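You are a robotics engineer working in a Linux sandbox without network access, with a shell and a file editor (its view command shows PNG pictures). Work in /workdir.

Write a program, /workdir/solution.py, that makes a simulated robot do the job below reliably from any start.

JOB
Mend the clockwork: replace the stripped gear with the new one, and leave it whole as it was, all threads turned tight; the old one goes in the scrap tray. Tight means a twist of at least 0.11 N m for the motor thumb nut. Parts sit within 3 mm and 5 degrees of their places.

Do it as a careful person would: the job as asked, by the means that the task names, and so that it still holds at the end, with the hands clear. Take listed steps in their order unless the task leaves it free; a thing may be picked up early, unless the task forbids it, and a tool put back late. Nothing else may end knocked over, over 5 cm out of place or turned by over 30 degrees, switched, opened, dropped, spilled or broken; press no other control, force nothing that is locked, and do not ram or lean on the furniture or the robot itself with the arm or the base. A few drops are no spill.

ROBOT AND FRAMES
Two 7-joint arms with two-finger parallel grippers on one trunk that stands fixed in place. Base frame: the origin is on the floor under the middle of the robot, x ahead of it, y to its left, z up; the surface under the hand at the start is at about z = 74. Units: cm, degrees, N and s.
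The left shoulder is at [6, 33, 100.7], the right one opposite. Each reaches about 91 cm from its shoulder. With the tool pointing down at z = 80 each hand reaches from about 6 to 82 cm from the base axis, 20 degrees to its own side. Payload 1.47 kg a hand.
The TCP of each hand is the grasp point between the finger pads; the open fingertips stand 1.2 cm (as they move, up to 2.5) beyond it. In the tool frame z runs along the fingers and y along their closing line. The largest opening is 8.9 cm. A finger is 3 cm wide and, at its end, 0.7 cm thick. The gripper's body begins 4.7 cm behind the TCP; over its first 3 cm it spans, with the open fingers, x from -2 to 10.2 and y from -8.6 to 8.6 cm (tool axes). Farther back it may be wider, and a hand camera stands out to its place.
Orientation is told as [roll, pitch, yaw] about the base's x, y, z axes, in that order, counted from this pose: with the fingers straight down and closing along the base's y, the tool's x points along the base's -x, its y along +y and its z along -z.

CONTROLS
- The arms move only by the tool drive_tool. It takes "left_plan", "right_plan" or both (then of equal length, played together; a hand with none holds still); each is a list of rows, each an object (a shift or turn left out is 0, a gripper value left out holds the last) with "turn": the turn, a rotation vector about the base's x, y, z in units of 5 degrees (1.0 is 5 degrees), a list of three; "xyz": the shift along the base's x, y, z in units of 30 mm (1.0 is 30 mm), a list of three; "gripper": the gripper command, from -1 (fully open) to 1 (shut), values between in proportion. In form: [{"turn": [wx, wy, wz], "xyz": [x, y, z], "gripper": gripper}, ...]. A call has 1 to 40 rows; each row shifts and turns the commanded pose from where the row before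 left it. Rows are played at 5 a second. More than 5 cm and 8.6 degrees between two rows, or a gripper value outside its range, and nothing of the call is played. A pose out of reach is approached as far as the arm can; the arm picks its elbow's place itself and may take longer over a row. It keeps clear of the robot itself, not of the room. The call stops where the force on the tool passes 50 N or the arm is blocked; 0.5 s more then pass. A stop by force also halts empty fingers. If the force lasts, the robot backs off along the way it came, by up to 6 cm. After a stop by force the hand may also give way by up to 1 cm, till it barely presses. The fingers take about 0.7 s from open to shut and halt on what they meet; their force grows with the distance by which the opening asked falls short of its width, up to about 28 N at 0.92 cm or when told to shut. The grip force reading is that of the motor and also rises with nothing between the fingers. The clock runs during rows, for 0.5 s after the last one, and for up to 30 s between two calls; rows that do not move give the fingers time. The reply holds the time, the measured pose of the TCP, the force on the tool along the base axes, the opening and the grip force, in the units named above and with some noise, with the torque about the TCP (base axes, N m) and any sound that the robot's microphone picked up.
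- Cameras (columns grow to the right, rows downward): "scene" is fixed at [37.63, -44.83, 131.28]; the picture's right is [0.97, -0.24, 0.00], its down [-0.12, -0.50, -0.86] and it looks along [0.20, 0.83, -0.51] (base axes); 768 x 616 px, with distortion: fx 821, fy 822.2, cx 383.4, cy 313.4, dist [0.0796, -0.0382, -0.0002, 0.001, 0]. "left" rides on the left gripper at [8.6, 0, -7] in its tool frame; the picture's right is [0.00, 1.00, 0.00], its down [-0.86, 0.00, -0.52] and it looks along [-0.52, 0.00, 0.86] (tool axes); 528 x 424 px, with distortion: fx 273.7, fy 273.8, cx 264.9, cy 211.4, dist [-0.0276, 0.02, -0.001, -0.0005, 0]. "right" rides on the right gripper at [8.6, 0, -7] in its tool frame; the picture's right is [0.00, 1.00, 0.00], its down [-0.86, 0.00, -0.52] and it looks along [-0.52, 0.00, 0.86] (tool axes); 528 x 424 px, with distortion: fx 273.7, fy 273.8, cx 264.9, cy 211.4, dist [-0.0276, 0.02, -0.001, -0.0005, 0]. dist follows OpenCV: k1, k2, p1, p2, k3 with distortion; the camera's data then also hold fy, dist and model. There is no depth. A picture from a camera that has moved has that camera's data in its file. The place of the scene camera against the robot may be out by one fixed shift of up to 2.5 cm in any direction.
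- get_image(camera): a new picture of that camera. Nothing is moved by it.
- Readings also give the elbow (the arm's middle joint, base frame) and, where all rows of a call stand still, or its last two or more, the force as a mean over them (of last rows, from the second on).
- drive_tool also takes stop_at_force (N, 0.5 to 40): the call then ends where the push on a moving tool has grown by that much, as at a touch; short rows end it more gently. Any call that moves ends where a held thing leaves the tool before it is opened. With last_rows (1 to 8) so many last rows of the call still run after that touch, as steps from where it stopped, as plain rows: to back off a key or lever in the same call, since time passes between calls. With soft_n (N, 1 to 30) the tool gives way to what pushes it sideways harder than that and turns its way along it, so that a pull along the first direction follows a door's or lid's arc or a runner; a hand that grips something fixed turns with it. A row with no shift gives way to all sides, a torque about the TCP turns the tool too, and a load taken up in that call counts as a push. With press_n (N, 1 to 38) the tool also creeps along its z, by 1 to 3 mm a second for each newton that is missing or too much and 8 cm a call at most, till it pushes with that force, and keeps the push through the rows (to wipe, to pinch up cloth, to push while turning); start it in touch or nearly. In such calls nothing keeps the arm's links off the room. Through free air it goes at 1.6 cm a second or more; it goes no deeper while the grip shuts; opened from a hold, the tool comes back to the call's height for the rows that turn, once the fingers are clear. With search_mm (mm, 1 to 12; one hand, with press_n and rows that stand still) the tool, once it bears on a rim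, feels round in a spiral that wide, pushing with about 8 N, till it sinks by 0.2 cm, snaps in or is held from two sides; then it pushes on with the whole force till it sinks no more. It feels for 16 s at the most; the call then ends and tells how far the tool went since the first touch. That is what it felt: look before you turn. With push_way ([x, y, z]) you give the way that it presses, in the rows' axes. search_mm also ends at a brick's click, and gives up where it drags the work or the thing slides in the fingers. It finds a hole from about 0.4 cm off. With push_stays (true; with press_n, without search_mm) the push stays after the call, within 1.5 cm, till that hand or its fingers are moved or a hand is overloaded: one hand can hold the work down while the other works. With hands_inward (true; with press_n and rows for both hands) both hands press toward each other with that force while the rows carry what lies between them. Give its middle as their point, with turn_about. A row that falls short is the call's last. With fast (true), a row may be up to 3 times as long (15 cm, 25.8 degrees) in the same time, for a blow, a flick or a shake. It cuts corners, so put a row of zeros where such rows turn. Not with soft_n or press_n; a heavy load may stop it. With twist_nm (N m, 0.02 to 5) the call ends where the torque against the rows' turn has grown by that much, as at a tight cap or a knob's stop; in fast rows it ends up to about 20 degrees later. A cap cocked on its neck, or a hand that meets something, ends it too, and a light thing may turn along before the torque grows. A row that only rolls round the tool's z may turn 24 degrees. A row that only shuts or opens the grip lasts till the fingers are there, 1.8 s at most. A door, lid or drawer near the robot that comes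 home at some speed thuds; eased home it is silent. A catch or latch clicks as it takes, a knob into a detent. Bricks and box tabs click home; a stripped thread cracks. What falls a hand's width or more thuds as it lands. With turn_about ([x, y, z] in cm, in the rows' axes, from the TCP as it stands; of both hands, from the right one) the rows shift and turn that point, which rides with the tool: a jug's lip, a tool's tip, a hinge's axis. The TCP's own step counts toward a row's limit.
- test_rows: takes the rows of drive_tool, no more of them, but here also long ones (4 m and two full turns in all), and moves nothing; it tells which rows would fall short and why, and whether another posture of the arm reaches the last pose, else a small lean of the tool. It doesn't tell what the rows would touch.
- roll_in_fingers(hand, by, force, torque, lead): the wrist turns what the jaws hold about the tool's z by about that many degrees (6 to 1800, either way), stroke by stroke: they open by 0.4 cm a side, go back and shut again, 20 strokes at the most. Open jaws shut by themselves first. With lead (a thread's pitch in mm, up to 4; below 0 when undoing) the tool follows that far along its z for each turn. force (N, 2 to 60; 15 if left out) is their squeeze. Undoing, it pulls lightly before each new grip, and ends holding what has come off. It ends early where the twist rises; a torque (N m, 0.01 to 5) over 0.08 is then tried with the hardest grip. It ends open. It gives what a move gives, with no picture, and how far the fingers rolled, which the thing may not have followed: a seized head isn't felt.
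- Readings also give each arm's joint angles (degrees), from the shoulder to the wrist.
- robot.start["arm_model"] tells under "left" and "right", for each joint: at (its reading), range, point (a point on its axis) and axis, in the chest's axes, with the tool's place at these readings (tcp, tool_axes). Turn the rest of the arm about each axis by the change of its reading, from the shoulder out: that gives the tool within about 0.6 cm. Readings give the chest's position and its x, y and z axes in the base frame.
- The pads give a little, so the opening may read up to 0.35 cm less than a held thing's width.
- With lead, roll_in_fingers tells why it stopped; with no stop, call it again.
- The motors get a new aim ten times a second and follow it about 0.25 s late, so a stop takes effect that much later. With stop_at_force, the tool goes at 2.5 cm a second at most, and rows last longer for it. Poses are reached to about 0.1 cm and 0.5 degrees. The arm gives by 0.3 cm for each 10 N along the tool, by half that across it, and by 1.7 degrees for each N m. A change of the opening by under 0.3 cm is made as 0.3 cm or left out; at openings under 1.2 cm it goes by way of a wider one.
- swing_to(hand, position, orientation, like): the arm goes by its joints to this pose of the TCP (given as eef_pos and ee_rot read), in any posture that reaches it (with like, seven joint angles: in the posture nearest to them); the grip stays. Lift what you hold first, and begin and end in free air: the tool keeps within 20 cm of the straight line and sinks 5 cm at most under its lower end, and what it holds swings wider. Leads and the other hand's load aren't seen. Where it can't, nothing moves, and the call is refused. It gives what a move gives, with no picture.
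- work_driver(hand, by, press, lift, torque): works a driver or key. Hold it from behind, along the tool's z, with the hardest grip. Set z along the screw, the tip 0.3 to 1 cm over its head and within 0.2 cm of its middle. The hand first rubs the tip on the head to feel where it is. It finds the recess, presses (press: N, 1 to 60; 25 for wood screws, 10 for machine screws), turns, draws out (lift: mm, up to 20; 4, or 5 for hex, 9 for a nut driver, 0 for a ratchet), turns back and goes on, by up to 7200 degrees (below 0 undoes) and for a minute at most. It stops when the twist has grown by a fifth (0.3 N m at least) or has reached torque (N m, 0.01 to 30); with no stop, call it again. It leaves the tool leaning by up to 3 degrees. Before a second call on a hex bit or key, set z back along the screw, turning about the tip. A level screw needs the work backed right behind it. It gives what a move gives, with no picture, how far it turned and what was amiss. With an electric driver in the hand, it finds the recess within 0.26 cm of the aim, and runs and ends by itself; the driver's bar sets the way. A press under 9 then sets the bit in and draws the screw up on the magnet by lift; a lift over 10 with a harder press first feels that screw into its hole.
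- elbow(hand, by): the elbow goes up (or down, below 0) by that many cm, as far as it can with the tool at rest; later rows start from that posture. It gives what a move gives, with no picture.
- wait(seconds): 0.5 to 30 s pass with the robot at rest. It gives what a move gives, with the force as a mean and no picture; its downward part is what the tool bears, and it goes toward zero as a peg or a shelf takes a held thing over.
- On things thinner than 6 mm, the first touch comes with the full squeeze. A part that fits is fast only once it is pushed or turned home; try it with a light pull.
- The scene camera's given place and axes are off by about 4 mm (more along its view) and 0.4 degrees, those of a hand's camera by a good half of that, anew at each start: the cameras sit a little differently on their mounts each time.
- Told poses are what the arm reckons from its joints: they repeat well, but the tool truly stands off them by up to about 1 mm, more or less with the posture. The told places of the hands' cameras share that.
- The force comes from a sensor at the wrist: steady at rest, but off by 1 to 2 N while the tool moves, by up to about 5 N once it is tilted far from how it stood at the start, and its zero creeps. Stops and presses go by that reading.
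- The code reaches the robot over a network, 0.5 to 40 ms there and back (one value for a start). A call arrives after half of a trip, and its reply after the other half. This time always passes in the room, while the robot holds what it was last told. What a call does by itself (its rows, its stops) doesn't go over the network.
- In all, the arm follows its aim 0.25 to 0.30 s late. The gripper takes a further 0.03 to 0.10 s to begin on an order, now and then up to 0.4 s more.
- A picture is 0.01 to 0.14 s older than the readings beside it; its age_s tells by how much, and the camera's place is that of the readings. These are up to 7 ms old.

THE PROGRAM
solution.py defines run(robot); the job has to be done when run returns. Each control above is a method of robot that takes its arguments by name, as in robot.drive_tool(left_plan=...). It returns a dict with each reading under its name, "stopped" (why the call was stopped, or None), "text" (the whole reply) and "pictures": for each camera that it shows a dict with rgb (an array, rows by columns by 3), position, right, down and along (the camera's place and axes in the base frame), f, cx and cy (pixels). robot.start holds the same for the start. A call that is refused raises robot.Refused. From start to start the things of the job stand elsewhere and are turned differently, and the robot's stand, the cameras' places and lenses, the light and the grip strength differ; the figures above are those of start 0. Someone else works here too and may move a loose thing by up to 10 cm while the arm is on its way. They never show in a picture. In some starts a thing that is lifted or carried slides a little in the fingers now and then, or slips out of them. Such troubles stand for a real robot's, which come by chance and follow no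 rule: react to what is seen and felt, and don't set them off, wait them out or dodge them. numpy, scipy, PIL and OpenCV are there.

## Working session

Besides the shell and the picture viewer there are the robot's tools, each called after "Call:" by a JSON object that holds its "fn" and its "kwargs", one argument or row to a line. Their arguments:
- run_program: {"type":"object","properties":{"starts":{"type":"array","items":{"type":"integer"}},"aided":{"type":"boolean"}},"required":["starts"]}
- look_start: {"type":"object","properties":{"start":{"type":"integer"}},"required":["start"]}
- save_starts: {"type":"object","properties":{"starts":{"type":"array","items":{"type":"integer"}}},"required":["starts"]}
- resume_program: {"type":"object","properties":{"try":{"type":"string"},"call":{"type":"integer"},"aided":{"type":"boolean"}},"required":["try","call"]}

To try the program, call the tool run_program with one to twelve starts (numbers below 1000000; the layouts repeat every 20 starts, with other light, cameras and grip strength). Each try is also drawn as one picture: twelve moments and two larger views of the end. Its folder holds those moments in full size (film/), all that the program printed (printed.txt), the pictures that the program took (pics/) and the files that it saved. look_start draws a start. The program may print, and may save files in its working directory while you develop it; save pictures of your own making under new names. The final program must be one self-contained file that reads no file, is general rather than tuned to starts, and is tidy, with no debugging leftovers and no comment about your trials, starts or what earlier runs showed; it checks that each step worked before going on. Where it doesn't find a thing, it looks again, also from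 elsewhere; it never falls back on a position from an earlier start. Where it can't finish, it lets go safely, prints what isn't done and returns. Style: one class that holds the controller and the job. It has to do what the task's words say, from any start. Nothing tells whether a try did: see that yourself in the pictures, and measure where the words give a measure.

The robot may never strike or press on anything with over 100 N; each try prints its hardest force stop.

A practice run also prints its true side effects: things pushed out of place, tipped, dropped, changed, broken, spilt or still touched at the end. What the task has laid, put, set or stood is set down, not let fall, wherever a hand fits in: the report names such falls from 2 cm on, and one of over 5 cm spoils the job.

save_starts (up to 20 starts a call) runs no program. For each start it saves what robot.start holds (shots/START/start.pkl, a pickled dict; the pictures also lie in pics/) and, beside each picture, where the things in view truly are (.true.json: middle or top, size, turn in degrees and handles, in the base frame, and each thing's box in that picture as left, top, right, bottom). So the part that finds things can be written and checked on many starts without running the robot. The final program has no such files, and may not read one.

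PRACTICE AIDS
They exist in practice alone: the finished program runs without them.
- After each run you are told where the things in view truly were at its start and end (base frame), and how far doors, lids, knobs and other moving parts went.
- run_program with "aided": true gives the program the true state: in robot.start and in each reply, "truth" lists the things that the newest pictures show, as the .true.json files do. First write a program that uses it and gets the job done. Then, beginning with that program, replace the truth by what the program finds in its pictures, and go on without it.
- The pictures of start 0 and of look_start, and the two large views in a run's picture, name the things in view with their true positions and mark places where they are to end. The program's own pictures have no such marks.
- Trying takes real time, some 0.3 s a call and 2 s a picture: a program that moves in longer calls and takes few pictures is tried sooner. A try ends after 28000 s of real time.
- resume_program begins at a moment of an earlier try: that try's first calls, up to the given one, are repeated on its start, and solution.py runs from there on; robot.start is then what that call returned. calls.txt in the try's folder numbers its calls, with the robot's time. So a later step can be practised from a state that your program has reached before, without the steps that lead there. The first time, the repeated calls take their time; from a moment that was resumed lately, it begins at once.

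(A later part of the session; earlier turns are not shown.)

```bash
cd /workdir && sed -n 420,900p core.py
```

```text
        way = RIGHT_PARK - self.state['right_eef_pos']
        count = int(np.linalg.norm(way) / 4.5) + 1
        self.state = self.robot.drive_tool(right_plan=[{'xyz': list(way / count / 3)}] * count)

    # ------------------------------------------------------------- the camera

    def look(self, overwrite=True):
        """Takes a picture, and updates the map of the table with it."""
        self.view = self.develop(self.robot.get_image(camera='left')['pictures']['left'])
        self.view['hand'] = self.hand_mask(self.view)
        if self.mount.any():
            self.map_table(self.view, overwrite and not self.held and not self.astray)
        return self.view

    @staticmethod
    def develop(picture):
        """Balances a picture's colours on its grey things."""
        rgb = cv2.GaussianBlur(np.asarray(picture['rgb'], np.float32), (0, 0), 0.7) + 1
        samples = rgb[::4, ::4].reshape(-1, 3)
        samples = samples[(samples.min(1) > 25) & (samples.max(1) < 235)]
        gain = np.ones(3, np.float32)
        for limit in (0.3, 0.15, 0.08):
            grey = samples[np.ptp(samples * gain, axis=1) < limit * (samples * gain).max(1)]
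            if len(grey) > 100:
                gain = 1 / np.median(grey / grey.mean(1, keepdims=True), axis=0)
        axes = Rotation.from_matrix([picture['right'], picture['down'], picture['along']]).as_matrix()
        return dict(picture, rgb=rgb * gain, hsv=cv2.cvtColor(rgb * gain, cv2.COLOR_RGB2HSV), axes=axes)

    def camera(self, view, mount=None):
        """The camera's true place and axes (as rows)."""
        mount = self.mount if mount is None else mount
        return (view['position'] + mount[:3] @ view['axes'],
                Rotation.from_rotvec(mount[3:], degrees=True).as_matrix().T @ view['axes'])

    def pixels(self, view, points):
        place, axes = self.camera(view)
        local = (points - place) @ axes.T
        x, y = np.moveaxis(local[..., :2] / np.maximum(local[..., 2:], 1e-3), -1, 0)
        k1, k2, p1, p2, k3 = view['dist']
        r = np.minimum(x * x + y * y, 4)
        scale = 1 + r * (k1 + r * (k2 + r * k3))
        column = view['cx'] + view['f'] * (x * scale + 2 * p1 * x * y + p2 * (r + 2 * x * x))
        row = view['cy'] + view['fy'] * (y * scale + p1 * (r + 2 * y * y) + 2 * p2 * x * y)
        return np.clip(np.stack([column, row], -1), -5000, 5000).astype(np.float32)

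    def sample(self, view, image, points):
        """The image's values at a sheet of points in the room."""
        return cv2.remap(np.float32(image), self.pixels(view, points), None, cv2.INTER_LINEAR)

    @staticmethod
    def colour(view, name):
        hue_low, hue_high, low, high = COLOURS[name]
        hue, saturation, value = np.moveaxis(view['hsv'], 2, 0)
        glare = (name == 'brass') & (value > 220) & (saturation < 0.55)
        return np.float32((hue > hue_low) & (hue < hue_high + 7 * glare) & (saturation > low - 0.08 * glare)
                          & (saturation < high) & (value > 18))

    def match(self, layers, centre, radius, size, angles=(0,), allowed=None):
        """Best fit of (view, image, pattern) layers on a level plane near the centre: its score and pose."""
        step = 0.1 if size < 4 else 0.2
        own, spots = grid(size, size, step), centre + grid(radius, radius, step)
        sheet = centre + grid(radius + size, radius + size, step)
        images = [self.sample(view, image, sheet) for view, image, _ in layers]
        bias = -0.003 * np.linalg.norm(spots - centre, axis=2) - (0 if allowed is None else 9 * ~allowed(spots))
        best = -np.inf, None
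        for angle in angles:
            turned = own @ spin(angle)
            score = bias + sum(cv2.matchTemplate(image, np.float32(pattern(turned)), cv2.TM_CCORR)
                               for image, (_, _, pattern) in zip(images, layers))
            at = np.unravel_index(score.argmax(), score.shape)
            if score[at] > best[0]:
                best = score[at], np.r_[spots[at][:2], angle]
        return best

    def holes(self, view, colour, origin, turn, holes, radius, reach):
        """Finds holes near their expected places; returns those found and their rays in the camera's axes."""
        step = 0.04
        own = grid(*(np.abs(holes[:, :2]).max(0) + reach + 0.7), step)
        sheet = origin + own @ turn.T
        image = self.sample(view, view['rgb'] @ HOLE_CONTRAST[colour], sheet)
        distance = np.linalg.norm(grid(radius + 0.3, radius + 0.3, step), axis=2)
        disc, rim = distance <= radius, np.abs(distance - radius - 0.21) < 0.07
        around = np.maximum(cv2.filter2D(image, -1, shares(rim)), 8)
        depth = 1 - cv2.filter2D(image, -1, shares(disc)) / around
        peaks = (depth > 0.3) & (depth == cv2.dilate(depth, np.ones((7, 7))))
        peaks &= cv2.erode(image, np.uint8(rim)) > 0.5 * around
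        place, axes = self.camera(view)
        found, rays, span = [], [], round(reach / step)
        for hole in holes:
            i, j = np.round((hole[:2] - own[0, 0, :2]) / step).astype(int) - span
            window = (depth * peaks)[i:i + 2 * span + 1, j:j + 2 * span + 1]
            if window.any():
                i, j = np.array([i, j]) + np.unravel_index(window.argmax(), window.shape)
                shift = [step * (a - c) / min(a - 2 * b + c, -1e-6)
                         for a, b, c in (depth[i - 2:i + 3:2, j], depth[i, j - 2:j + 3:2])]
                ray = axes @ (sheet[i, j] + turn[:, :2] @ shift - place)
                found.append(hole)
                rays.append(ray / ray[2])
        return np.reshape(found, (-1, 3)), np.reshape(rays, (-1, 3))

    def misses(self, view, points, rays, mount=None):
        """How far points lie beside their rays."""
        place, axes = self.camera(view, mount)
        local = (points - place) @ axes.T
        return (local - rays * local[:, 2:])[:, :2]

    def fit_holes(self, view, colour, holes, origin, yaw, tilt=None):
        """Pose of a perforated sheet as (x, y, z, yaw, two tilts); without a tilt it is held level at its height."""
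        def turn(x):
            return attitude(x[3], np.r_[x[4:], 0]).as_matrix()

        def errors(x):
            return np.r_[self.misses(view, x[:3] + found @ turn(x).T, rays).ravel(), (x - fit) * stiffness]
        fit = np.r_[origin, yaw, (LEVEL if tilt is None else tilt)[:2]]
        stiffness = np.array([0, 0, 1, 0, 0.2, 0.2]) * (10 if tilt is None else 0.01)
        for reach in (0.48, 0.2):
            found, rays = self.holes(view, colour, fit[:3], turn(fit), holes, 0.2, reach)
            if len(found) < 8:
                return None
            solution = least_squares(errors, fit, loss='soft_l1', f_scale=0.03)
            fit = solution.x
        return fit if np.median(np.abs(solution.fun)) < 0.06 else None

    def bore(self, view, part, top, reach):
        """The middle of a round part's top, taken to lie at the height of the guess."""
        _, rays = self.holes(view, part.colour, top, np.eye(3), np.zeros((1, 3)), part.bore, reach)
        if len(rays) == 0:
            return None
        place, axes = self.camera(view)
        way = rays[0] @ axes
        return place + way * (top[2] - place[2]) / way[2]

    def spot_motor(self, view, near, radius, angles):
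        """The motor's pose from its blue plate in the wooden frame, or None."""
        def frame(points):
            plate = outside(points - PLATE_MIDDLE, (5.72, 7.62)) < 0
            return shares(plate) - shares(~plate & (outside(points, (6.9, 8.2)) < 0))
        evidence = self.colour(view, 'blue') - self.colour(view, 'wood')
        return self.match([(view, evidence, frame)], np.r_[near[:2], TABLE + PLATE_HEIGHT], radius, 11, angles)

    def measure_motor(self, view):
        """Updates the motor's pose from the holes of its plate; returns whether they were seen."""
        for radius, turn in ((1, 6), (12, 42)):
            score, pose = self.spot_motor(view, self.motor, radius, self.motor[2] + np.arange(-turn, turn + 1, 3))
            if score > 0.3 and np.abs(pose - self.motor).max(initial=0, where=[True, True, False]) < radius - 0.1:
                fit = self.fit_holes(view, 'blue', PLATE_HOLES, point(pose, TABLE + PLATE_HEIGHT), pose[2])
                if fit is not None:
                    self.motor = fit[[0, 1, 3]]
                    return True
        return False

    def spot(self, view, part, near, radius, foot=TABLE, shunned=()):
        """Rough pose of a part by its colour and outline, or None."""
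        def body(points):
            stripe = (np.abs(points[..., 1] - STRIPE) < 0.35) & (part == COVER)
            inside = outside(points, part.half) < 0
            return shares(inside & ~stripe) - 0.2 * shares(inside & stripe) - 0.6 * rim(points)

        def rim(points):
            return shares(np.abs(outside(points, part.half) - 0.85) < 0.35)

        def allowed(spots):
            return np.all([np.linalg.norm(spots[..., :2] - other[:2], axis=2) > 2 for other in shunned], axis=0)
        colour = self.colour(view, part.colour)
        layers = [(view, colour, body)]
        if foot == TABLE:
            layers = [(view, colour * ~self.motor_mask(view), body), (view, 0.5 * view['table'] - 0.5, rim)]
        angles = {COVER: range(-180, 180, 4), TRAY: range(-90, 90, 6)}.get(part, (0,))
        size = np.ceil(np.linalg.norm(part.half) + 1.3)
        score, pose = self.match(layers, np.r_[near[:2], foot + part.bulk], radius, size, angles,
                                 allowed if shunned else None)
        self.note('spot', part.name, round(score, 2), pose.round(2))
        return pose if score > 0.5 else None

    def measure(self, view, part, pose):
        """Exact pose of a thing that stands on the table about at the pose, or None."""
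        top = point(pose, TABLE + part.top)
        if part == COVER:
            fit = self.fit_holes(view, part.colour, COVER_HOLES, top, pose[2])
            return None if fit is None else fit[[0, 1, 3]]
        if part in (TRAY, OLD_GEAR):
            return pose
        top = self.bore(view, part, top, 0.4)
        return None if top is None else np.r_[top[:2], 0]

    # ------------------------------------------------- the map of the table top

    def silhouette(self, view, pose, half, low, high):
        """The pixels that a drum or a box at a pose covers."""
        mask = np.zeros(view['rgb'].shape[:2], np.uint8)
        corners = point(pose, 0) + prism(half, low, high) @ spin(pose[2]).T
        return cv2.fillConvexPoly(mask, cv2.convexHull(np.int32(self.pixels(view, corners))), 1) > 0

    def motor_mask(self, view):
        """The pixels that the motor may cover."""
        return (self.silhouette(view, self.motor, (7, 8.2), TABLE, TABLE + 2)
                | self.silhouette(view, self.motor, (2, 7.7), TABLE + 2, TABLE + PIN_HEIGHT))

    def hand_mask(self, view):
        """The pixels that the fingers, and what they hold, may cover."""
        rows, columns = np.indices(view['rgb'].shape[:2])
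        aside, below = np.abs(columns - view['cx']) / view['f'], (rows - view['cy']) / view['f'] - 0.06
        inner = 0.04 * self.gap
        fingers = (below > 0) & (aside < inner + 0.1 + 1.3 * below) & ((aside > inner - 0.045) | bool(self.held))
        return fingers | (below > 0.6)

    def map_table(self, view, overwrite):
        """Marks as free the smooth grey that joins the table already known."""
        _, saturation, value = np.moveaxis(view['hsv'], 2, 0)
        slope = np.hypot(*np.gradient(cv2.GaussianBlur(np.log(value), (0, 0), 1.2)))
        hand = view['hand']
        smooth = (cv2.blur(saturation, (3, 3)) < 0.17) & (slope < 0.025) & ~hand
        count, regions = cv2.connectedComponents(np.uint8(smooth), connectivity=4)
        pixels = self.pixels(view, self.cells)
        under = cv2.remap(np.float32(regions), pixels, None, cv2.INTER_NEAREST).astype(int)
        votes, sizes = (np.bincount(labels, minlength=count) for labels in (under[self.free], under.ravel()))
        votes[0] = 0
        chosen = (votes > 0.5 * votes.max()) | (votes > 0.5 * sizes + 20)
        view['table'] = cv2.dilate(np.uint8(chosen[regions]), np.ones((5, 5))) * np.float32(saturation < 0.25)
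        if overwrite:
            steep = np.linalg.norm(self.cells - view['position'], axis=2) < 1.25 * (view['position'][2] - TABLE)
            self.free &= ~(steep & (self.sample(view, ~hand & ~self.motor_mask(view), self.cells) > 0.99))
        self.free |= self.on_table & (self.sample(view, view['table'], self.cells) > 0.5)
        self.bare |= self.free

    def find_edges(self):
        """Finds where the free table top ends toward the robot, where the map is cut off, and to the left."""
        i, j = self.cell_of(self.motor_point(-10, 0, TABLE))
        runs = np.cumprod(self.bare[i::-1, max(j - 30, 0):j + 16], axis=0).sum(0)
        self.on_table[:i + 1 - int(max(np.percentile(runs, 15), 12 / CELL))] = False
        self.free &= self.on_table
        self.bare &= self.on_table
        self.left_edge = np.median((self.cells[..., 1] * self.bare)[i:i + 36].max(1))

    def beyond(self, pose, half):
        """How far each cell of the map lies outside an outline at the pose."""
        return outside((self.cells - point(pose, TABLE)) @ spin(pose[2]), half)

    def solids(self, but):
        """Pose, half sizes, lowest and highest z and colour of all that is known but one part."""
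        def fixed(pose, shape):
            return [(np.r_[point(pose, 0, x, y)[:2], pose[2]], half, TABLE + low, TABLE + high, colour)
                    for x, y, half, low, high, colour in shape]
        solids = fixed(self.motor, FIXTURES)
        standing = [(part, *self.seat(part)) for part in self.fitted]
        for part, pose, foot in standing + [(part, pose, TABLE) for part, pose in self.places.items()]:
            if part == TRAY:
                solids += fixed(pose, TRAY_SHAPE)
            elif part != but:
                solids += [(pose, half, foot + low, foot + high, part.colour) for half, low, high, _ in sections(part)]
        return solids

    def relief(self):
        """Guessed heights of the unknown things on the table; a wide one counts as tall, a sliver as shadow."""
        unknown = ~self.free
        for pose, half in [(self.motor, (7, 8.2))] + [(pose, part.half) for part, pose in self.places.items()]:
            unknown &= self.beyond(pose, half) > 1.2
        unknown = cv2.morphologyEx(np.uint8(unknown), cv2.MORPH_OPEN, cv2.getStructuringElement(cv2.MORPH_CROSS, (3, 3)))
        depth = CELL * cv2.distanceTransform(unknown * self.on_table, cv2.DIST_L2, 3)
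        heights = np.minimum(unknown + 4 * depth, 25)
        return cv2.dilate(np.float32(heights), cv2.getStructuringElement(cv2.MORPH_ELLIPSE, (7, 7)))

    @staticmethod
    def cell_of(points):
        """The indices of the map's cells under points."""
        cells = np.round((points[..., :2] - MAP_CENTRE[:2] + MAP_HALF) / CELL).astype(int)
        return tuple(np.moveaxis(np.clip(cells, 0, round(2 * MAP_HALF / CELL)), -1, 0))

    def crowding(self, points, part, margin):
        """How far each set of points, come straight down, would run into the table or anything but the part."""
        depth = np.maximum(TABLE + self.relief()[self.cell_of(points)] - points[..., 2], 0)
        depth = np.maximum(depth, points[..., 1] + HAND_MARGIN - self.left_edge)
        for pose, half, _, top, _ in self.solids(part):
            distance = outside((points - point(pose, 0)) @ spin(pose[2]), half)
            depth = np.maximum(depth, np.minimum(margin - distance, top + 0.1 - points[..., 2]))
        return depth.max(-1) + 3 * depth.mean(-1)

    def roomy_yaw(self, part, pose):
        """The yaw at which the hand has most room at a thing on the table, and how crowded it is then."""
        yaws = pose[2] + WORK_YAW + np.arange(-540, 540, 180 if part == COVER else 15)
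        yaws = np.array([yaw for yaw in yaws if WRIST_RANGE[0] < wrist_angle(pose, yaw) < WRIST_RANGE[1]])
        hand = hand_shape(part.width)
        points = self.grasp_point(part, pose) + np.array([hand @ spin(yaw).T for yaw in yaws])
        tight, loose = (self.crowding(points, part, margin) for margin in (0.2, 1.0))
        sights = np.array([point(np.r_[pose[:2], yaw], TABLE, -3) for yaw in yaws])
        hidden = self.beyond(self.motor, (2, 7.7))[self.cell_of(sights)] < part.half[0]
        best = np.argmin(5 * tight + loose + hidden + 0.004 * np.abs(yaws - self.work_yaw()))
        return yaws[best], tight[best]

    def parking_place(self, part, points, wrist, shunned):
        """A free place for a part and the hand, given as points and the wrist's place over the part's middle."""
        wish = point(self.motor, TABLE, *part.shelf)
        spots = wish + grid(22, 36, 1).reshape(-1, 3)
        reach = [np.linalg.norm((spots + offset)[:, :2] - SHOULDER, axis=1) for offset in (0, wrist)]
        spots = spots[(np.min(reach, 0) > 25) & (np.max(reach, 0) < UPRIGHT_REACH - 3) & self.free[self.cell_of(spots)]]
        cost = 20 * self.crowding(spots[:, None] + points, part, 1.5) + np.linalg.norm(spots - wish, axis=1)
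        cost += np.maximum(wish[0] - spots[:, 0], 0)
        for other in shunned:
            cost += 100 * (np.linalg.norm(spots - other, axis=1) < 6)
        return spots[cost.argmin()]

    # ---------------------------------------------------------- finding things

    def work_yaw(self):
        """The yaw at which the jaws close across the motor's row of axles."""
        return wrap(self.motor[2] + WORK_YAW + 130, 180) - 130

    @staticmethod
    def grasp_point(part, pose, foot=TABLE):
        return point(pose, foot + part.grasp, 0, COVER_GRIP * (part == COVER))

    def seat(self, part):
        """The part's pose on the motor and the height of its foot."""
        return np.r_[point(self.motor, 0, 0, part.seat[0])[:2], self.motor[2]], TABLE + part.seat[1]

    def find_motor(self):
        for x, y in OVERLOOKS:
            goal = np.array([x, y, SURVEY])
            self.swing(goal, WORK_YAW)
            self.move(goal, WORK_YAW)
            view = self.look()
            score, pose = self.spot_motor(view, goal, 30, range(-180, 180, 6))
            self.note('motor', round(score, 2), pose)
            if score > 0.6:
                self.motor = pose
                return view
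        raise self.Setback('the motor was not found')

    def calibrate(self):
        """Looks at the motor from all round, and works out how the camera sits on the hand."""
        views, sightings = [], []
        for x, y, yaw in CALIBRATION_POSES:
            self.travel(self.motor_point(x, y, TRAVEL + 2), yaw)
            views.append(self.look())
            if self.measure_motor(views[-1]):
                for colour, holes, height in (('blue', PLATE_HOLES, PLATE_HEIGHT),
                                              ('yellow', COVER_HOLES, COVER.seat[1] + COVER.top)):
                    found, rays = self.holes(views[-1], colour, point(self.motor, TABLE + height), spin(self.motor[2]),
                                             holes, 0.2, 0.35)
                    sightings.append((views[-1], found + (TABLE + height) * UP, rays))

        def errors(x):
            misses = [self.misses(view, point(x[6:], 0) + found @ spin(x[8]).T, rays, x[:6]).ravel()
                      for view, found, rays in sightings]
            return np.concatenate(misses + [0.8 * x[:6]])
        if len(sightings) < 2 * len(CALIBRATION_POSES) - 2:
            raise self.Setback('the motor was not seen from all sides')
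        solution = least_squares(errors, np.r_[np.zeros(6), self.motor], loss='soft_l1', f_scale=0.1)
        self.note('calibration', solution.x.round(3), np.std(solution.fun).round(3))
        if np.std(solution.fun) > 0.08:
            raise self.Setback('the views of the motor disagree')
        self.mount, self.motor = solution.x[:6], solution.x[6:]
        return views

    def motor_point(self, x, y, height):
        """A point beside the motor, by the base's axes."""
        return np.array([self.motor[0] + x, self.motor[1] + y, height])

    def survey(self):
        """Finds the motor, calibrates the camera, maps the table and spots the tray and the new gear."""
        views = [self.find_motor()] + self.calibrate()
        self.free = np.abs(self.beyond(self.motor, (7, 8.2)) - 2) < 0.6
        for view in views[::-1]:
            self.map_table(view, overwrite=False)
        for x, y, yaw in LOOKOUTS[:2]:
            self.travel(self.motor_point(x, y, SURVEY), yaw)
            views.append(self.look(overwrite=False))
        self.find_edges()
        for part in (TRAY, NEW_GEAR):
            for view in views[::-1]:
                pose = self.spot(view, part, self.motor, 40)
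                if pose is not None:
                    self.places[part] = pose
                    break

    def find(self, part):
        """Hovers over a thing on the table and returns its exact pose; searches if it is not where it was."""
        shunned = [pose for other, pose in self.places.items() if other != part and other.colour == part.colour]
        carried = self.held or (OLD_GEAR if part == TRAY else part)
        for lookout in (None, *LOOKOUTS):
            pose = self.places.get(part)
            if lookout is not None:
                self.travel(self.motor_point(*lookout[:2], SURVEY), lookout[2])
                pose = self.spot(self.look(overwrite=False), part, self.motor, 40, shunned=shunned)
            for _ in range(4):
                if pose is None:
                    break
                self.places[part] = pose
                self.travel(np.r_[self.grasp_point(part, pose)[:2], TRAVEL], self.roomy_yaw(carried, pose)[0],
                            None if self.held else carried.width + SLACK)
                view = self.look()
                seen = self.spot(view, part, pose, 14, shunned=shunned)
                exact = None if seen is None else self.measure(view, part, seen)
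                if seen is not None and np.linalg.norm(seen[:2] - pose[:2]) < 2.5:
                    if exact is not None:
                        self.places[part] = exact
                        return exact
                    shunned.append(seen)
                    break
                pose = seen if exact is None else exact
        if part != TRAY:
            self.lose(part, self.places.get(part, self.motor))
        raise self.Setback(f'the {part.name} was not found standing on the table')

    def approach(self, part, yaw=None, gap=None):
        """Hovers over a part's seat with the motor freshly measured; returns the picture."""
        for _ in range(4):
            goal = np.r_[self.grasp_point(part, self.seat(part)[0])[:2], TRAVEL]
            self.travel(goal, self.work_yaw() if yaw is None else yaw, gap)
            view = self.look()
            if not self.measure_motor(view):
                self.travel(self.motor_point(-4, 0, SURVEY), WORK_YAW)
                score, pose = self.spot_motor(self.look(overwrite=False), self.motor, 20, range(-180, 180, 4))
                self.motor = pose if score > 0.4 else self.motor
            elif np.linalg.norm(self.grasp_point(part, self.seat(part)[0])[:2] - goal[:2]) < 1:
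                return view
        raise self.Setback('the motor could not be measured')

    def seated(self, view, part):
        """Whether the picture shows the part in its seat."""
        pose, foot = self.seat(part)
        top = point(pose, foot + part.top)
        if part == COVER:
            fit = self.fit_holes(view, part.colour, COVER_HOLES, top, pose[2], LEVEL)
            self.note('cover fit', None if fit is None else (fit - np.r_[top, pose[2], 0, 0]).round(2))
            return fit is not None and np.all(np.abs(fit - np.r_[top, pose[2], 0, 0]) < [0.2, 0.2, 0.2, 2, 1.5, 1.5])
        seen = self.spot(view, part, pose, 1, foot)
        return seen is not None and np.linalg.norm(seen[:2] - pose[:2]) < 0.45

    def held_pose(self):
        """The pose of the part that the upright hand holds, going by the grip."""
        middle = self.position + spin(self.yaw) @ self.grip.middle
        return np.r_[middle[:2], yaw_and_tilt(about('z', self.yaw) * self.grip.turn, 0)[0]]

    def in_hand(self, view):
        """The held part's pose and the height of its foot, or None if it does not sit as it was gripped."""
        part, pose = self.held, self.held_pose()
        top, yaw = point(pose, self.position[2] + self.grip.middle[2] - part.bulk + part.top), pose[2]
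        if part == COVER:
            fit = self.fit_holes(view, part.colour, COVER_HOLES, top, yaw, LEVEL)
            self.note('in hand', None if fit is None else (fit - np.r_[top, yaw, 0, 0]).round(2))
            if fit is None or np.abs(fit[4:]).max() > 1.5 or abs(fit[2] - top[2]) > 0.25:
                return None
            return fit[[0, 1, 3]], fit[2] - part.top
        seen = self.bore(view, part, top, 0.3)
        self.note('in hand', None if seen is None else (seen - top).round(2))
        if seen is None or np.linalg.norm(seen - top) > 0.13:
            return None
        return np.r_[seen[:2], self.motor[2]], top[2] - part.top

    # ---------------------------------------------------------- handling parts

    def lose(self, part, near):
        """Notes that it is no longer known how a part lies."""
        self.fitted.discard(part)
        if part in self.places:
            self.bare |= self.beyond(self.places.pop(part), part.half) < 1.5
        self.astray[part] = np.array(near[:2])

    def grasp(self, part, pose, foot):
        """Comes down round an upright part and shuts the jaws on it."""
        goal = self.grasp_point(part, pose, foot)
        self.move(np.r_[goal[:2], min(self.aim[2], foot + part.top + 3.8)], gap=part.width + SLACK)
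        if self.lower(goal, 6, step=0.25) > 0.2:
            self.lose(part, pose)
            raise self.Setback(f'the fingers met something on their way to the {part.name}')
        middle = (point(pose, foot + part.bulk) - self.position) @ spin(self.yaw)
        turn = about('z', 90 if wrap(pose[2] - self.yaw) > 0 else -90)
        self.close_on(part, Grip(part.width, middle * [1, 0, 1], turn))

    def close_on(self, part, grip):
        self.unloaded = self.force[2]
        self.set_jaws(grip.width - SLACK)
        if abs(self.gap - grip.width) > 0.3:
            gap = self.gap
            self.lose(part, self.position)
            self.set_jaws(max(gap, grip.width) + SLACK)
            raise self.Setback(f'the jaws shut to {gap} cm on the {part.name}')
        self.held, self.grip = part, grip

    def let_go(self):
```

```bash
cd /workdir && sed -n 900,1444p core.py
```

```text
    def let_go(self):
        """Opens the jaws and draws back."""
        self.held = None
        self.set_jaws(self.grip.width + SLACK)
        self.lift(self.aim[2] + 2, step=1)
        self.lift(max(TRAVEL, self.aim[2]))

    def draw_up(self, height):
        """Lifts the held part slowly; puts it back and returns False if it drags something along."""
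        start, rest = self.aim[2], min(self.force[2], self.unloaded)
        for goal in (start + 0.3, start + 0.8, height):
            self.lift(max(goal, self.aim[2]), step=0.3)
            if rest - self.force[2] > 2.0:
                self.lift(start, step=0.3)
                return False
        self.fitted.discard(self.held)
        return True

    def take_seated(self, part, yaw=None):
        """Grasps a part where it sits on the motor."""
        view = self.approach(part, yaw, part.width + SLACK)
        pose, foot = self.seat(part)
        if not self.seated(view, part) and not self.setbacks:
            self.lose(part, pose)
            raise self.Setback(f'the {part.name} is not seen in its seat')
        self.grasp(part, pose, foot)

    def lift_off(self, part):
        """Draws a part straight up off its axle or studs."""
        self.take_seated(part)
        if not self.draw_up(TABLE + (PIN_HEIGHT if part == COVER else AXLE_HEIGHT) + part.grasp + 0.4):
            self.let_go()
            raise self.Setback(f'the {part.name} sticks')

    def stroke_yaws(self, nut):
        """The yaws between which the wrist works a nut, the lower one first."""
        middle = bearing(self.seat(nut)[0]) - 180 + 10
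        return middle - STROKE / 2, middle + STROKE / 2

    def regrip(self, yaw, height):
        """Lets go of a nut on its thread and takes it again at another yaw."""
        nut, self.held = self.held, None
        rise = {'xyz': [0, 0, (height - self.aim[2]) / 3]}
        self.aim[2] = height
        self.roll(yaw - self.yaw, before=[jaws(nut.width + 0.75)], after=[rise, STILL])
        self.close_on(nut, self.grip)

    def unscrew(self, nut):
        """Turns a nut off its stud and lifts it."""
        low, high = self.stroke_yaws(nut)
        self.take_seated(nut, low)
        clear, may_be_loose = TABLE + PIN_HEIGHT + nut.grasp + 0.4, nut not in self.tight
        self.tight.discard(nut)
        for stroke in range(1, 19):
            if may_be_loose and self.draw_up(clear):
                return
            self.roll(high - low)
            rise = stroke * STROKE_LEAD
            if rise > THREAD_LENGTH and self.draw_up(clear):
                return
            self.regrip(low, self.seat(nut)[1] + nut.grasp + min(rise, THREAD_LENGTH))
        self.let_go()
        raise self.Setback(f'the {nut.name} does not come off')

    def in_tray(self, place, margin=0.0):
        return TRAY in self.places and self.beyond(self.places[TRAY], TRAY.half)[self.cell_of(place)] < -margin

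    def handy(self, part, pose):
        """Whether the upright hand can take a part that stands at the pose."""
        return np.linalg.norm(pose[:2] - SHOULDER) < UPRIGHT_REACH and self.roomy_yaw(part, pose)[1] < 0.15

    def pick_up(self, part):
        """Takes a part that stands on the table."""
        pose = self.find(part)
        if not self.setbacks and not self.handy(part, pose):
            self.lose(part, pose)
            raise self.Setback(f'the {part.name} stands in an awkward place')
        self.travel(np.r_[self.grasp_point(part, pose)[:2], TRAVEL], self.roomy_yaw(part, pose)[0])
        self.grasp(part, pose, TABLE)
        self.free |= self.beyond(self.places.pop(part), part.half) < 1.5
        self.lift(self.aim[2] + 1.5, step=0.5)

    def load(self, rotation):
        """Points on the held part and on the hand, from the part's middle, with the hand so rotated."""
        part = self.grip.turn.apply(hull(self.held))
        return rotation.apply(np.vstack([part, hand_shape(self.grip.width) - self.grip.middle]))

    def set_down(self, spot, floor):
        """Lowers the held part at a spot till it touches; returns how far above the floor that is."""
        rotation = attitude(self.yaw, self.lean)
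        goal = np.r_[spot[:2], floor - self.load(rotation)[:, 2].min()] - rotation.apply(self.grip.middle)
        self.move(np.r_[goal[:2], self.aim[2]])
        self.move(goal + 2.6 * UP)
        early = self.lower(goal - 0.5 * UP, 3, step=0.2) - 0.5
        self.note('set down', round(early, 2))
        return early

    def leave(self):
        """Lets go of a part that has been set down, and notes where it is."""
        if self.held in self.astray:
            self.astray[self.held] = self.position[:2] + self.rotation.apply(self.grip.middle)[:2]
        else:
            self.places[self.held] = self.held_pose()
        self.let_go()

    def lay_down(self, pitch=0):
        """Puts the held part on a free place of the table, with the hand at that pitch."""
        part, yaw, tried, earlier = self.held, self.work_yaw(), [], np.inf
        tilt = pitch * spin(yaw)[:, 1]
        rotation = attitude(yaw, tilt)
        points = self.load(rotation)
        for _ in range(4):
            spot = self.parking_place(part, points - points[:, 2].min() * UP, WRIST * rotation.apply(UP), tried)
            goal = np.r_[(spot - rotation.apply(self.grip.middle))[:2], TRAVEL]
            self.travel(goal, yaw)
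            if pitch:
                self.travel(goal, yaw, tilt=tilt)
            early = self.set_down(spot, TABLE)
            if early > -0.45 and (early < 0.85 or abs(early - earlier) < 0.15):
                self.leave()
                return
            tried.append(spot)
            earlier = early
        raise self.Setback(f'no place was found for the {part.name}')

    def scrap(self):
        """Sets the held gear down in the tray."""
        if self.set_down(self.find(TRAY), TABLE + TRAY_FLOOR) > 1.2:
            raise self.Setback('the floor of the tray was not felt')
        self.leave()

    def offer(self):
        """Lowers the held part over its axle or studs, into its seat or onto the start of its thread."""
        part = self.held
        yaw = self.work_yaw()
        if part == COVER:
            yaw = wrap(self.yaw + self.motor[2] - self.held_pose()[2] + 200) - 200
        self.approach(part, yaw)
        hover = TABLE + (AXLE_HEIGHT if part in (GOVERNOR, NEW_GEAR) else PIN_HEIGHT) + part.grasp + 0.9
        self.move(np.r_[self.grasp_point(part, self.seat(part)[0])[:2], hover], yaw)
        view = self.look()
        found = self.in_hand(view)
        if found is None:
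            self.lay_down()
            raise self.Setback(f'the {part.name} has shifted in the fingers')
        if not self.measure_motor(view):
            raise self.Setback('the motor could not be measured')
        (pose, foot), (seat, seat_foot) = found, self.seat(part)
        turn = wrap(seat[2] - pose[2])
        goal = point(seat, seat_foot) + spin(turn) @ (self.position - point(pose, foot))
        self.move(np.r_[goal[:2], hover - 0.6], self.yaw + turn)
        self.note('offer', part.name, goal.round(2), (self.position - goal).round(2), round(turn, 2))
        rest = THREAD_LENGTH * (part in NUTS)
        self.lower(goal + (rest - 0.15) * UP, 4)
        self.note('short', round(self.position[2] - goal[2] - rest, 2), self.force)
        if self.position[2] - goal[2] > rest + 0.25:
            self.lift(hover, step=0.4)
            self.lay_down()
            raise self.Setback(f'the {part.name} does not go into its seat')
        self.fitted.add(part)

    def run_down(self):
        """Turns the held nut down its thread till it bears on something; returns by how much."""
        nut = self.held
        low, high = self.stroke_yaws(nut)
        seated_height = self.seat(nut)[1] + nut.grasp
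        rise, turned = self.position[2] - seated_height, 0
        while turned < 10 * 360:
            start = self.yaw
            stopped = self.roll(low - start, 24 if turned < 5 * 360 and not self.setbacks else 12, twist_nm=0.09)
            turned += start - self.yaw
            if stopped:
                twists = [self.twist]
                for _ in range(2):
                    self.roll(-4)
                    twists.append(self.twist)
                self.note('stop at', round(turned), twists)
                if max(twists) > 0.07:
                    return turned
            if self.yaw < low + 15:
                self.regrip(high, seated_height + max(rise - turned / STROKE * STROKE_LEAD, 0))
        if self.draw_up(TABLE + PIN_HEIGHT + nut.grasp + 0.4):
            self.lay_down()
        raise self.Setback(f'the {nut.name} does not take its thread')

    def tighten(self):
        """Turns the held nut on in small steps till it is tight, and lets go of it."""
        nut, most, motor_yaw = self.held, 0.0, self.motor[2]
        self.regrip(self.stroke_yaws(nut)[1], self.seat(nut)[1] + nut.grasp)
        for step in range(1, 55):
            self.roll(-4)
            most = max(most, self.twist)
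            if most >= TIGHT:
                break
            if step % 6 == 0 and self.measure_motor(self.look()) and abs(self.motor[2] - motor_yaw) > 5:
                break
        self.note('tight', most, step)
        self.let_go()
        if most < TIGHT_ENOUGH:
            raise self.Setback(f'the {nut.name} took only {most} N m')
        self.tight.add(nut)

    # ------------------------------------------------- parts that have fallen

    def circle(self, part, site):
        """Looks at a site from all sides that have room; returns the views."""
        yaws = [bearing(site) - 180 + angle for angle in (135, 55, -25, -105)]
        if abs(self.yaw - yaws[-1]) < abs(self.yaw - yaws[0]):
            yaws.reverse()
        views = []
        for yaw in yaws:
            goal = point(np.r_[site, yaw], TRAVEL, -2)
            if self.crowding(goal + hand_shape(FULL_GAP - SLACK) @ spin(yaw).T, part, 0.5) < 0.1:
                self.travel(goal, yaw, FULL_GAP)
                views.append(self.look(overwrite=False))
        any(self.measure_motor(view) for view in views)
        return views

    def evidence(self, view, part, level=np.inf):
        """Where a picture has the part's colour, and where a bore's darkness: from -1 to 1, and 0 if in doubt.

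        Things that stand higher than the level may hide the part.
        """
        hue_low, hue_high, least, _ = COLOURS[part.colour]
        hue, saturation, value = np.moveaxis(view['hsv'], 2, 0)
        akin = (hue > hue_low - 5) & (hue < hue_high + 8) & ((self.colour(view, 'yellow') == 0) | (part == COVER))
        likeness = np.where(akin, (saturation - max(0.75 * least, 0.2)) / 0.1, -1)
        darkness = cv2.morphologyEx(np.log(value), cv2.MORPH_BLACKHAT, np.ones((13, 13))) / 0.3 - 1
        colour, doubt = likeness.copy(), view['hand'].copy()
        for pose, half, low, high, other in self.solids(part):
            body = self.silhouette(view, pose, np.add(half, 0.15), low - 0.1, high + 0.1)
            if other in ('brass', 'brown'):
                doubt |= body & (likeness > 0)
            elif other:
                colour[body] = np.where(self.colour(view, other), -1, np.maximum(likeness, 0))[body]
            if other == 'yellow':
                doubt |= body & (likeness > 0) & ~self.silhouette(view, pose, np.subtract(half, 0.15), high, high)
            if high > level:
                doubt |= self.silhouette(view, pose, np.add(half, 0.1), max(low, level), high) & (colour < 0)
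        return np.clip(np.dstack([colour, darkness]), -1, 1) * ~doubt[..., None]

    def may_lie(self, points):
        """Whether a part can have come to lie at these points, rather than another thing having stood there."""
        room = self.bare | (self.beyond(self.motor, (7, 8.2)) < 1.5)
        for part, pose in self.places.items():
            room |= self.beyond(pose, part.half) < 1.5
        return room[self.cell_of(points)]

    def scan(self, views, part, site, shunned):
        """Where the views best agree on a blob of the part's colour and size: the score and the point."""
        def blob(points):
            distance = outside(points, part.half[:1])
            return (shares(distance < 0) - shares(np.abs(distance - 0.85) < 0.35)) / len(views)

        def allowed(spots):
            apart = [np.linalg.norm(spots[..., :2] - other[:2], axis=2) > 1.5 for other in shunned]
            return np.all([self.may_lie(spots), *apart], axis=0)
        layers = [(view, np.maximum(self.evidence(view, part)[..., 0], 0), blob) for view in views]
        heights = TABLE + np.arange(0.7, 9, 0.7)
        results = [self.match(layers, np.r_[site, z], 20, 4, allowed=allowed) for z in heights]
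        best = int(np.argmax([score for score, _ in results]))
        return results[best][0], np.r_[results[best][1][:2], heights[best]]

    def fit_outline(self, views, part, guess):
        """Fits the part's outline to the views: how well it agrees, its bulk's middle and its rotation."""
        size, shapes = part.half[-1], pieces(part)
        span = 2 * size + 1.2
        step, patches = span / 64, []
        in_the_open = all(outside((guess - point(pose, 0)) @ spin(pose[2]), half) > 0
                          for pose, half, *_ in self.solids(part))
        for view in views:
            place = self.camera(view)[0]
            distance = np.linalg.norm(guess - place)
            axes = Rotation.align_vectors([guess - place], [UP])[0].as_matrix()
            sheet = (guess + grid(span, span, step) @ axes.T).transpose(1, 0, 2)
            patches.append((place, axes, distance, self.sample(view, self.evidence(view, part, guess[2]), sheet)))

        def overlap(middle, turn):
            placed = [(middle + corners @ turn.T, paint) for corners, paint in shapes]
            total = area = 0
            for place, axes, distance, evidence in patches:
                painted = np.zeros(evidence.shape[:2], np.uint8)
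                for corners, paint in placed[::1 if turn[:, 2] @ (place - middle) > 0 else -1]:
                    local = (corners - place) @ axes
                    outline = np.int32(16 * (64 + local[:, :2] * distance / local[:, 2:] / step))
                    cv2.fillConvexPoly(painted, cv2.convexHull(outline), paint, shift=4)
                colour, bore = evidence[painted == 1, 0], evidence[painted == 2, 1]
                total += colour.sum() + 3 * bore.sum()
                area += np.abs(colour).sum() + 3 * np.abs(bore).sum()
            lowest = min(corners[:, 2].min() for corners, _ in placed) - TABLE
            unlikely = max(-0.1 - lowest, 0) + 0.1 * np.clip(lowest - 0.2, 0, 1) * in_the_open
            total -= area * (unlikely + (part == COVER and turn[2, 2] < 0.3))
            return total, total / max(area, 1)

        def refine(middle, turn):
            best = overlap(middle, turn)
            for stride in 0.4 * 0.5 ** np.arange(6):
                moves = [(size * way[:3], Rotation.from_rotvec(way[3:]).as_matrix())
                         for way in stride * np.vstack([np.eye(6), -np.eye(6)])]
                before = None
                while best != before:
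                    before = best
                    for shift, twist in moves:
                        trial = overlap(middle + turn @ shift, turn @ twist)
                        if trial > best:
                            best, middle, turn = trial, middle + turn @ shift, turn @ twist
            return best, middle, Rotation.from_matrix(turn)
        starts = [(heading, 0) for heading in range(0, 360, 30)] if part == COVER else (
            [(0, 0), (0, 180)] + [(heading + tilt, tilt) for tilt in (45, 90, 135) for heading in range(0, 360, 60)])
        fits = [refine(guess, about('ZY', start).as_matrix()) for start in starts]
        (_, agreement), middle, turn = max(fits, key=lambda fit: fit[0])
        self.note('fits', [(round(f[0][0]), round(np.degrees(np.arccos(np.clip(f[2].apply(UP)[2], -1, 1))))) for f in sorted(fits, key=lambda fit: -fit[0][0])[:9]])
        return agreement, middle, turn

    def refine_cover(self, views, middle, turn):
        """Makes the cover's pose exact by its holes, where they can be seen."""
        rise = (COVER.top - COVER.bulk) * UP
        fits = [self.fit_holes(view, COVER.colour, COVER_HOLES, middle + turn.apply(rise), *yaw_and_tilt(turn, 0))
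                for view in views]
        fits = [fit for fit in fits if fit is not None]
        self.note('cover fits', np.array(fits))
        if fits:
            fit = np.median(fits, axis=0)
            turn = attitude(fit[3], np.r_[fit[4:], 0])
            middle = fit[:3] - turn.apply(rise)
        return middle, turn

    def locate(self, part):
        """Searches for a part that may lie anyhow; returns its bulk's middle and its rotation."""
        shunned = []
        for site in [self.astray[part]] + [self.motor[:2] + offset for offset in SEARCH_SITES]:
            views = self.circle(part, site)
            for _ in range(3 if len(views) > 1 else 0):
                score, guess = self.scan(views, part, site, shunned)
                self.note('scan', round(score, 2), guess)
                if score < 0.08:
                    break
                if np.linalg.norm(guess[:2] - site) > 5 + 4 * (part == COVER):
                    site = guess[:2]
                    views = self.circle(part, site) or views
                    continue
                agreement, middle, turn = self.fit_outline(views, part, guess)
                self.note('outline', round(agreement, 2), middle, turn.apply(UP))
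                if agreement > 0.5 and self.may_lie(middle):
                    return self.refine_cover(views, middle, turn) if part == COVER else (middle, turn)
                shunned.append(guess)
        raise self.Setback(f'the {part.name} was not found')

    def plan_grip(self, part, middle, turn):
        """A way to take a lying part that lets the hand turn it farthest toward upright as it sets it down.

        Returns the hand's rotation at the part, the grip, and the hand's pitch for setting it down.
        """
        width = 2 * part.half[0]
        hand, body, tip = hand_shape(width), hull(part), fingertip(width)
        holds = np.array([[x, 0, depth - tip] for x in np.linspace(-1.1, 1.1, 12) for depth in np.arange(0.35, 1.2, 0.1)])
        shallow = 2 * np.maximum(0.7 - tip - holds[:, 2], 0) ** 2 + 0.15 * holds[:, 0] ** 2
        if part == COVER:
            frames = [turn * about('z', angle) for angle in (-90, 90)]
        else:
            x, y, z = turn.apply(UP)
            turn = about('ZY', np.degrees([np.arctan2(y, x), np.arctan2(np.hypot(x, y), z)]))
            frames = [turn * about('z', angle) for angle in range(0, 360, 15)]
            frames = [frame for frame in frames if abs(frame.apply([0, 1, 0])[2]) < 0.27]
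        plans = []
        for frame in frames:
            for angle in range(-180, 180, 5):
                rotation = frame * about('y', -angle)
                yaw, tilt = yaw_and_tilt(rotation, bearing(middle) - 160)
                lean = 27 + 25 * (part == COVER)
                if np.linalg.norm(tilt) > lean or not WRIST_RANGE[0] < wrist_angle(middle, yaw) < WRIST_RANGE[1]:
                    continue
                in_hand = rotation.inv() * turn
                reach = np.linalg.norm((middle + WRIST * rotation.apply(UP))[:2] - SHOULDER)
                lows = [(about('y', pitch).apply(hand)[:, 2].min() - about('y', pitch).apply(holds)[:, 2]
                         - (about('y', pitch) * in_hand).apply(body)[:, 2].min()) for pitch in PITCHES]
                costs = 0.02 * (part != OLD_GEAR) * np.abs(wrap(angle + PITCHES))[:, None]
                costs = costs + 4 * np.maximum(0.05 - np.array(lows), 0)
                costs += shallow + max(reach - UPRIGHT_REACH, 0) + 0.002 * (np.abs(PITCHES)[:, None] + np.linalg.norm(tilt))
                plans.append((rotation, in_hand, costs))
        points = np.array([middle + rotation.apply(hand) - rotation.apply(holds)[:, None] for rotation, _, _ in plans])
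        costs = np.array([costs for _, _, costs in plans]) + 8 * self.crowding(points - 0.12 * UP, part, 0.15)[:, None]
        costs += 0.25 * max(self.setbacks - 1, 0) * np.random.default_rng(self.setbacks).random((len(plans), 1, 1))
        for best in np.argsort(costs.min((1, 2)))[:30]:
            rotation, in_hand, _ = plans[best]
            if self.posture(middle, *yaw_and_tilt(rotation, bearing(middle) - 160))[6] > WRIST_RANGE[0]:
                break
        pitch, hold = np.unravel_index(costs[best].argmin(), costs[best].shape)
        self.note('plan', round(costs[best].min(), 2), yaw_and_tilt(rotation, -180), holds[hold] + tip * UP, PITCHES[pitch], (about('y', PITCHES[pitch]) * in_hand).apply(UP))
        return rotation, Grip(width, holds[hold], in_hand), PITCHES[pitch]

    def turn_up(self, part, middle, turn):
        """Takes a lying part and sets it down as nearly upright as one grip allows; the stripped gear as it is."""
        rotation, grip, pitch = self.plan_grip(part, middle, turn)
        goal = middle - rotation.apply(grip.middle)
        yaw, tilt = yaw_and_tilt(rotation, bearing(middle) - 160)
        self.travel(np.r_[goal[:2], TRAVEL], yaw, grip.width + SLACK)
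        self.travel(np.r_[goal[:2], TRAVEL], yaw, tilt=tilt)
        if self.lower(goal, 5, step=0.4) > 0.3:
            raise self.Setback(f'the fingers met something on their way to the {part.name}')
        self.close_on(part, grip)
        if not self.draw_up(min(goal[2] + 3, TRAVEL)):
            self.let_go()
            raise self.Setback(f'the {part.name} is caught')
        if part == OLD_GEAR:
            self.scrap()
        else:
            self.lay_down(pitch)

    def recover(self, part):
        """Gets a part that is astray to stand upright on the table, unless it is where it belongs."""
        if self.held:
            self.lay_down()
        for regrips in range(8):
            middle, turn = self.locate(part)
            yaw, tilt = yaw_and_tilt(turn, 0)
            pose, foot = np.r_[middle[:2], yaw * (part == COVER)], middle[2] - part.bulk
            self.free |= self.on_table & (self.beyond(pose, part.half) < 2)
            seat, seat_foot = self.seat(part)
            slant, most = np.linalg.norm(tilt), 4 if part == COVER else 15
            standing = slant < most and foot < TABLE + 0.6 and not self.in_tray(middle)
            if (min(slant, 180 - slant) < most and np.linalg.norm(pose[:2] - seat[:2]) < 0.4
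                    and -0.3 < foot - seat_foot < 0.3 + THREAD_LENGTH * (part in NUTS)
                    and (part != COVER or abs(wrap(yaw - seat[2])) < 5)):
                self.fitted.add(part)
            elif part == OLD_GEAR and self.in_tray(middle, 1.5):
                self.places[part] = pose
            elif standing and self.handy(part, pose) and (regrips or self.setbacks < 3):
                self.places[part] = pose
            else:
                self.astray[part] = middle[:2]
                self.turn_up(part, middle, turn)
                continue
            del self.astray[part]
            return
        raise self.Setback(f'the {part.name} could not be stood up')

    # ------------------------------------------------------------------ the job

    def remove(self, part):
        """Takes a part off the motor and parks it; the stripped gear goes into the tray."""
        if part in NUTS and part in self.fitted:
            self.unscrew(part)
        elif part in self.fitted:
            self.lift_off(part)
        elif part == OLD_GEAR and not self.held and not self.in_tray(self.places[part]):
            self.pick_up(part)
        if self.held == OLD_GEAR:
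            self.scrap()
        elif self.held:
            self.lay_down()

    def fit(self, part):
        """Puts a gear, the governor or the cover into its seat."""
        if part in self.fitted:
            return
        if not self.held:
            self.pick_up(part)
        self.offer()
        self.let_go()
        self.check_seat(part)

    def check_seat(self, part):
        if not self.seated(self.approach(part), part):
            self.lose(part, self.seat(part)[0])
            raise self.Setback(f'the {part.name} is not seen in its seat')

    def screw_on(self, nut):
        """Sets a nut on its stud and turns it tight."""
        fresh = nut not in self.fitted
        if fresh:
            if not self.held:
                self.pick_up(nut)
            self.offer()
        else:
            self.take_seated(nut)
        if self.run_down() < 4 * 360 and fresh:
            self.let_go()
            self.remove(nut)
            raise self.Setback(f'the {nut.name} jammed before it was down')
        self.tighten()
        self.check_seat(nut)

    def check_tray(self, gear):
        """Sees to it that the gear is in the tray at the end."""
        if self.setbacks:
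            self.remove(gear)
        tray = self.find(TRAY)
        if self.spot(self.view, gear, tray, 3.5, TABLE + TRAY_FLOOR) is None:
            self.lose(gear, tray)
            raise self.Setback(f'the {gear.name} is not seen in the tray')

    def back_off(self):
        """Brings the hand up out of the work after a setback."""
        way_back = self.way_back
        self.free_elbow()
        if way_back is not None:
            self.lean = way_back[4:]
            self.move(way_back[:3], way_back[3], step=1)
        if self.held in self.fitted:
            self.let_go()
        elif not self.held and self.grip and self.gap < self.grip.width + 0.5:
            self.set_jaws(self.grip.width + SLACK)
        self.lift(max(TRAVEL, self.aim[2]), step=1)

    def attempt(self, step, *arguments):
        """Does a step, and again after each setback; returns whether it worked."""
        for self.setbacks in range(ATTEMPTS):
            try:
                if self.setbacks:
                    self.back_off()
                for part in list(self.astray):
                    self.recover(part)
                step(*arguments)
                return True
            except (self.Setback, self.robot.Refused) as setback:
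                print(setback)
                self.note('SETBACK', setback)
        return False

    def withdraw(self):
        """Puts down what the hand still holds, and takes it clear of the work."""
        try:
            self.back_off()
            if self.held:
                self.lay_down()
            self.lift(TRAVEL + 8)
        except (self.Setback, self.robot.Refused) as setback:
            print(setback)

    def run(self):
        self.park_right_arm()
        steps = [('find the motor', self.survey)]
        steps += [(f'take off the {part.name}', self.remove, part) for part in (*NUTS, COVER, GOVERNOR, OLD_GEAR)]
        steps += [(f'fit the {part.name}', self.fit, part) for part in (NEW_GEAR, GOVERNOR, COVER)]
        steps += [(f'tighten the {nut.name}', self.screw_on, nut) for nut in NUTS]
        steps += [('see the stripped gear in the tray', self.check_tray, OLD_GEAR)]
        while steps and self.attempt(*steps[0][1:]):
            steps.pop(0)
        self.withdraw()
        print('Not done: ' + '; '.join(step[0] for step in steps) if steps else 'The clockwork is mended.')


def run(robot):
    Mender(robot).run()
```

```bash
cd /workdir && ls runs | tail -30; d=$(ls -d runs/*023*56* 2>/dev/null | head -1); echo $d; ls $d | head -20
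```

```text
016_start20
017_start20
018_start20
019_start40
019_start42
019_start44
019_start49
019_start51
019_start56
020_start56
021_start56
022_start14
022_start15
022_start17
022_start19
022_start49
022_start51
022_start56
023_start0
023_start1
023_start16
023_start2
023_start25
023_start26
023_start27
023_start29
023_start3
023_start4
023_start56
023_start9
runs/023_start56
001_find_motor-survey-MAIN.pkl
002_calibrate-survey-MAIN.pkl
003_calibrate-survey-MAIN.pkl
004_calibrate-survey-MAIN.pkl
005_calibrate-survey-MAIN.pkl
006_calibrate-survey-MAIN.pkl
007_survey-MAIN.pkl
008_survey-MAIN.pkl
009_approach-take_seated-unscrew.pkl
010_approach-take_seated-unscrew.pkl
011_approach-take_seated-lift_off.pkl
012_approach-take_seated-lift_off.pkl
013_circle-locate-recover.pkl
014_circle-locate-recover.pkl
015_circle-locate-recover.pkl
016_circle-locate-recover.pkl
017_approach-take_seated-lift_off.pkl
018_circle-locate-recover.pkl
019_circle-locate-recover.pkl
020_circle-locate-recover.pkl
```

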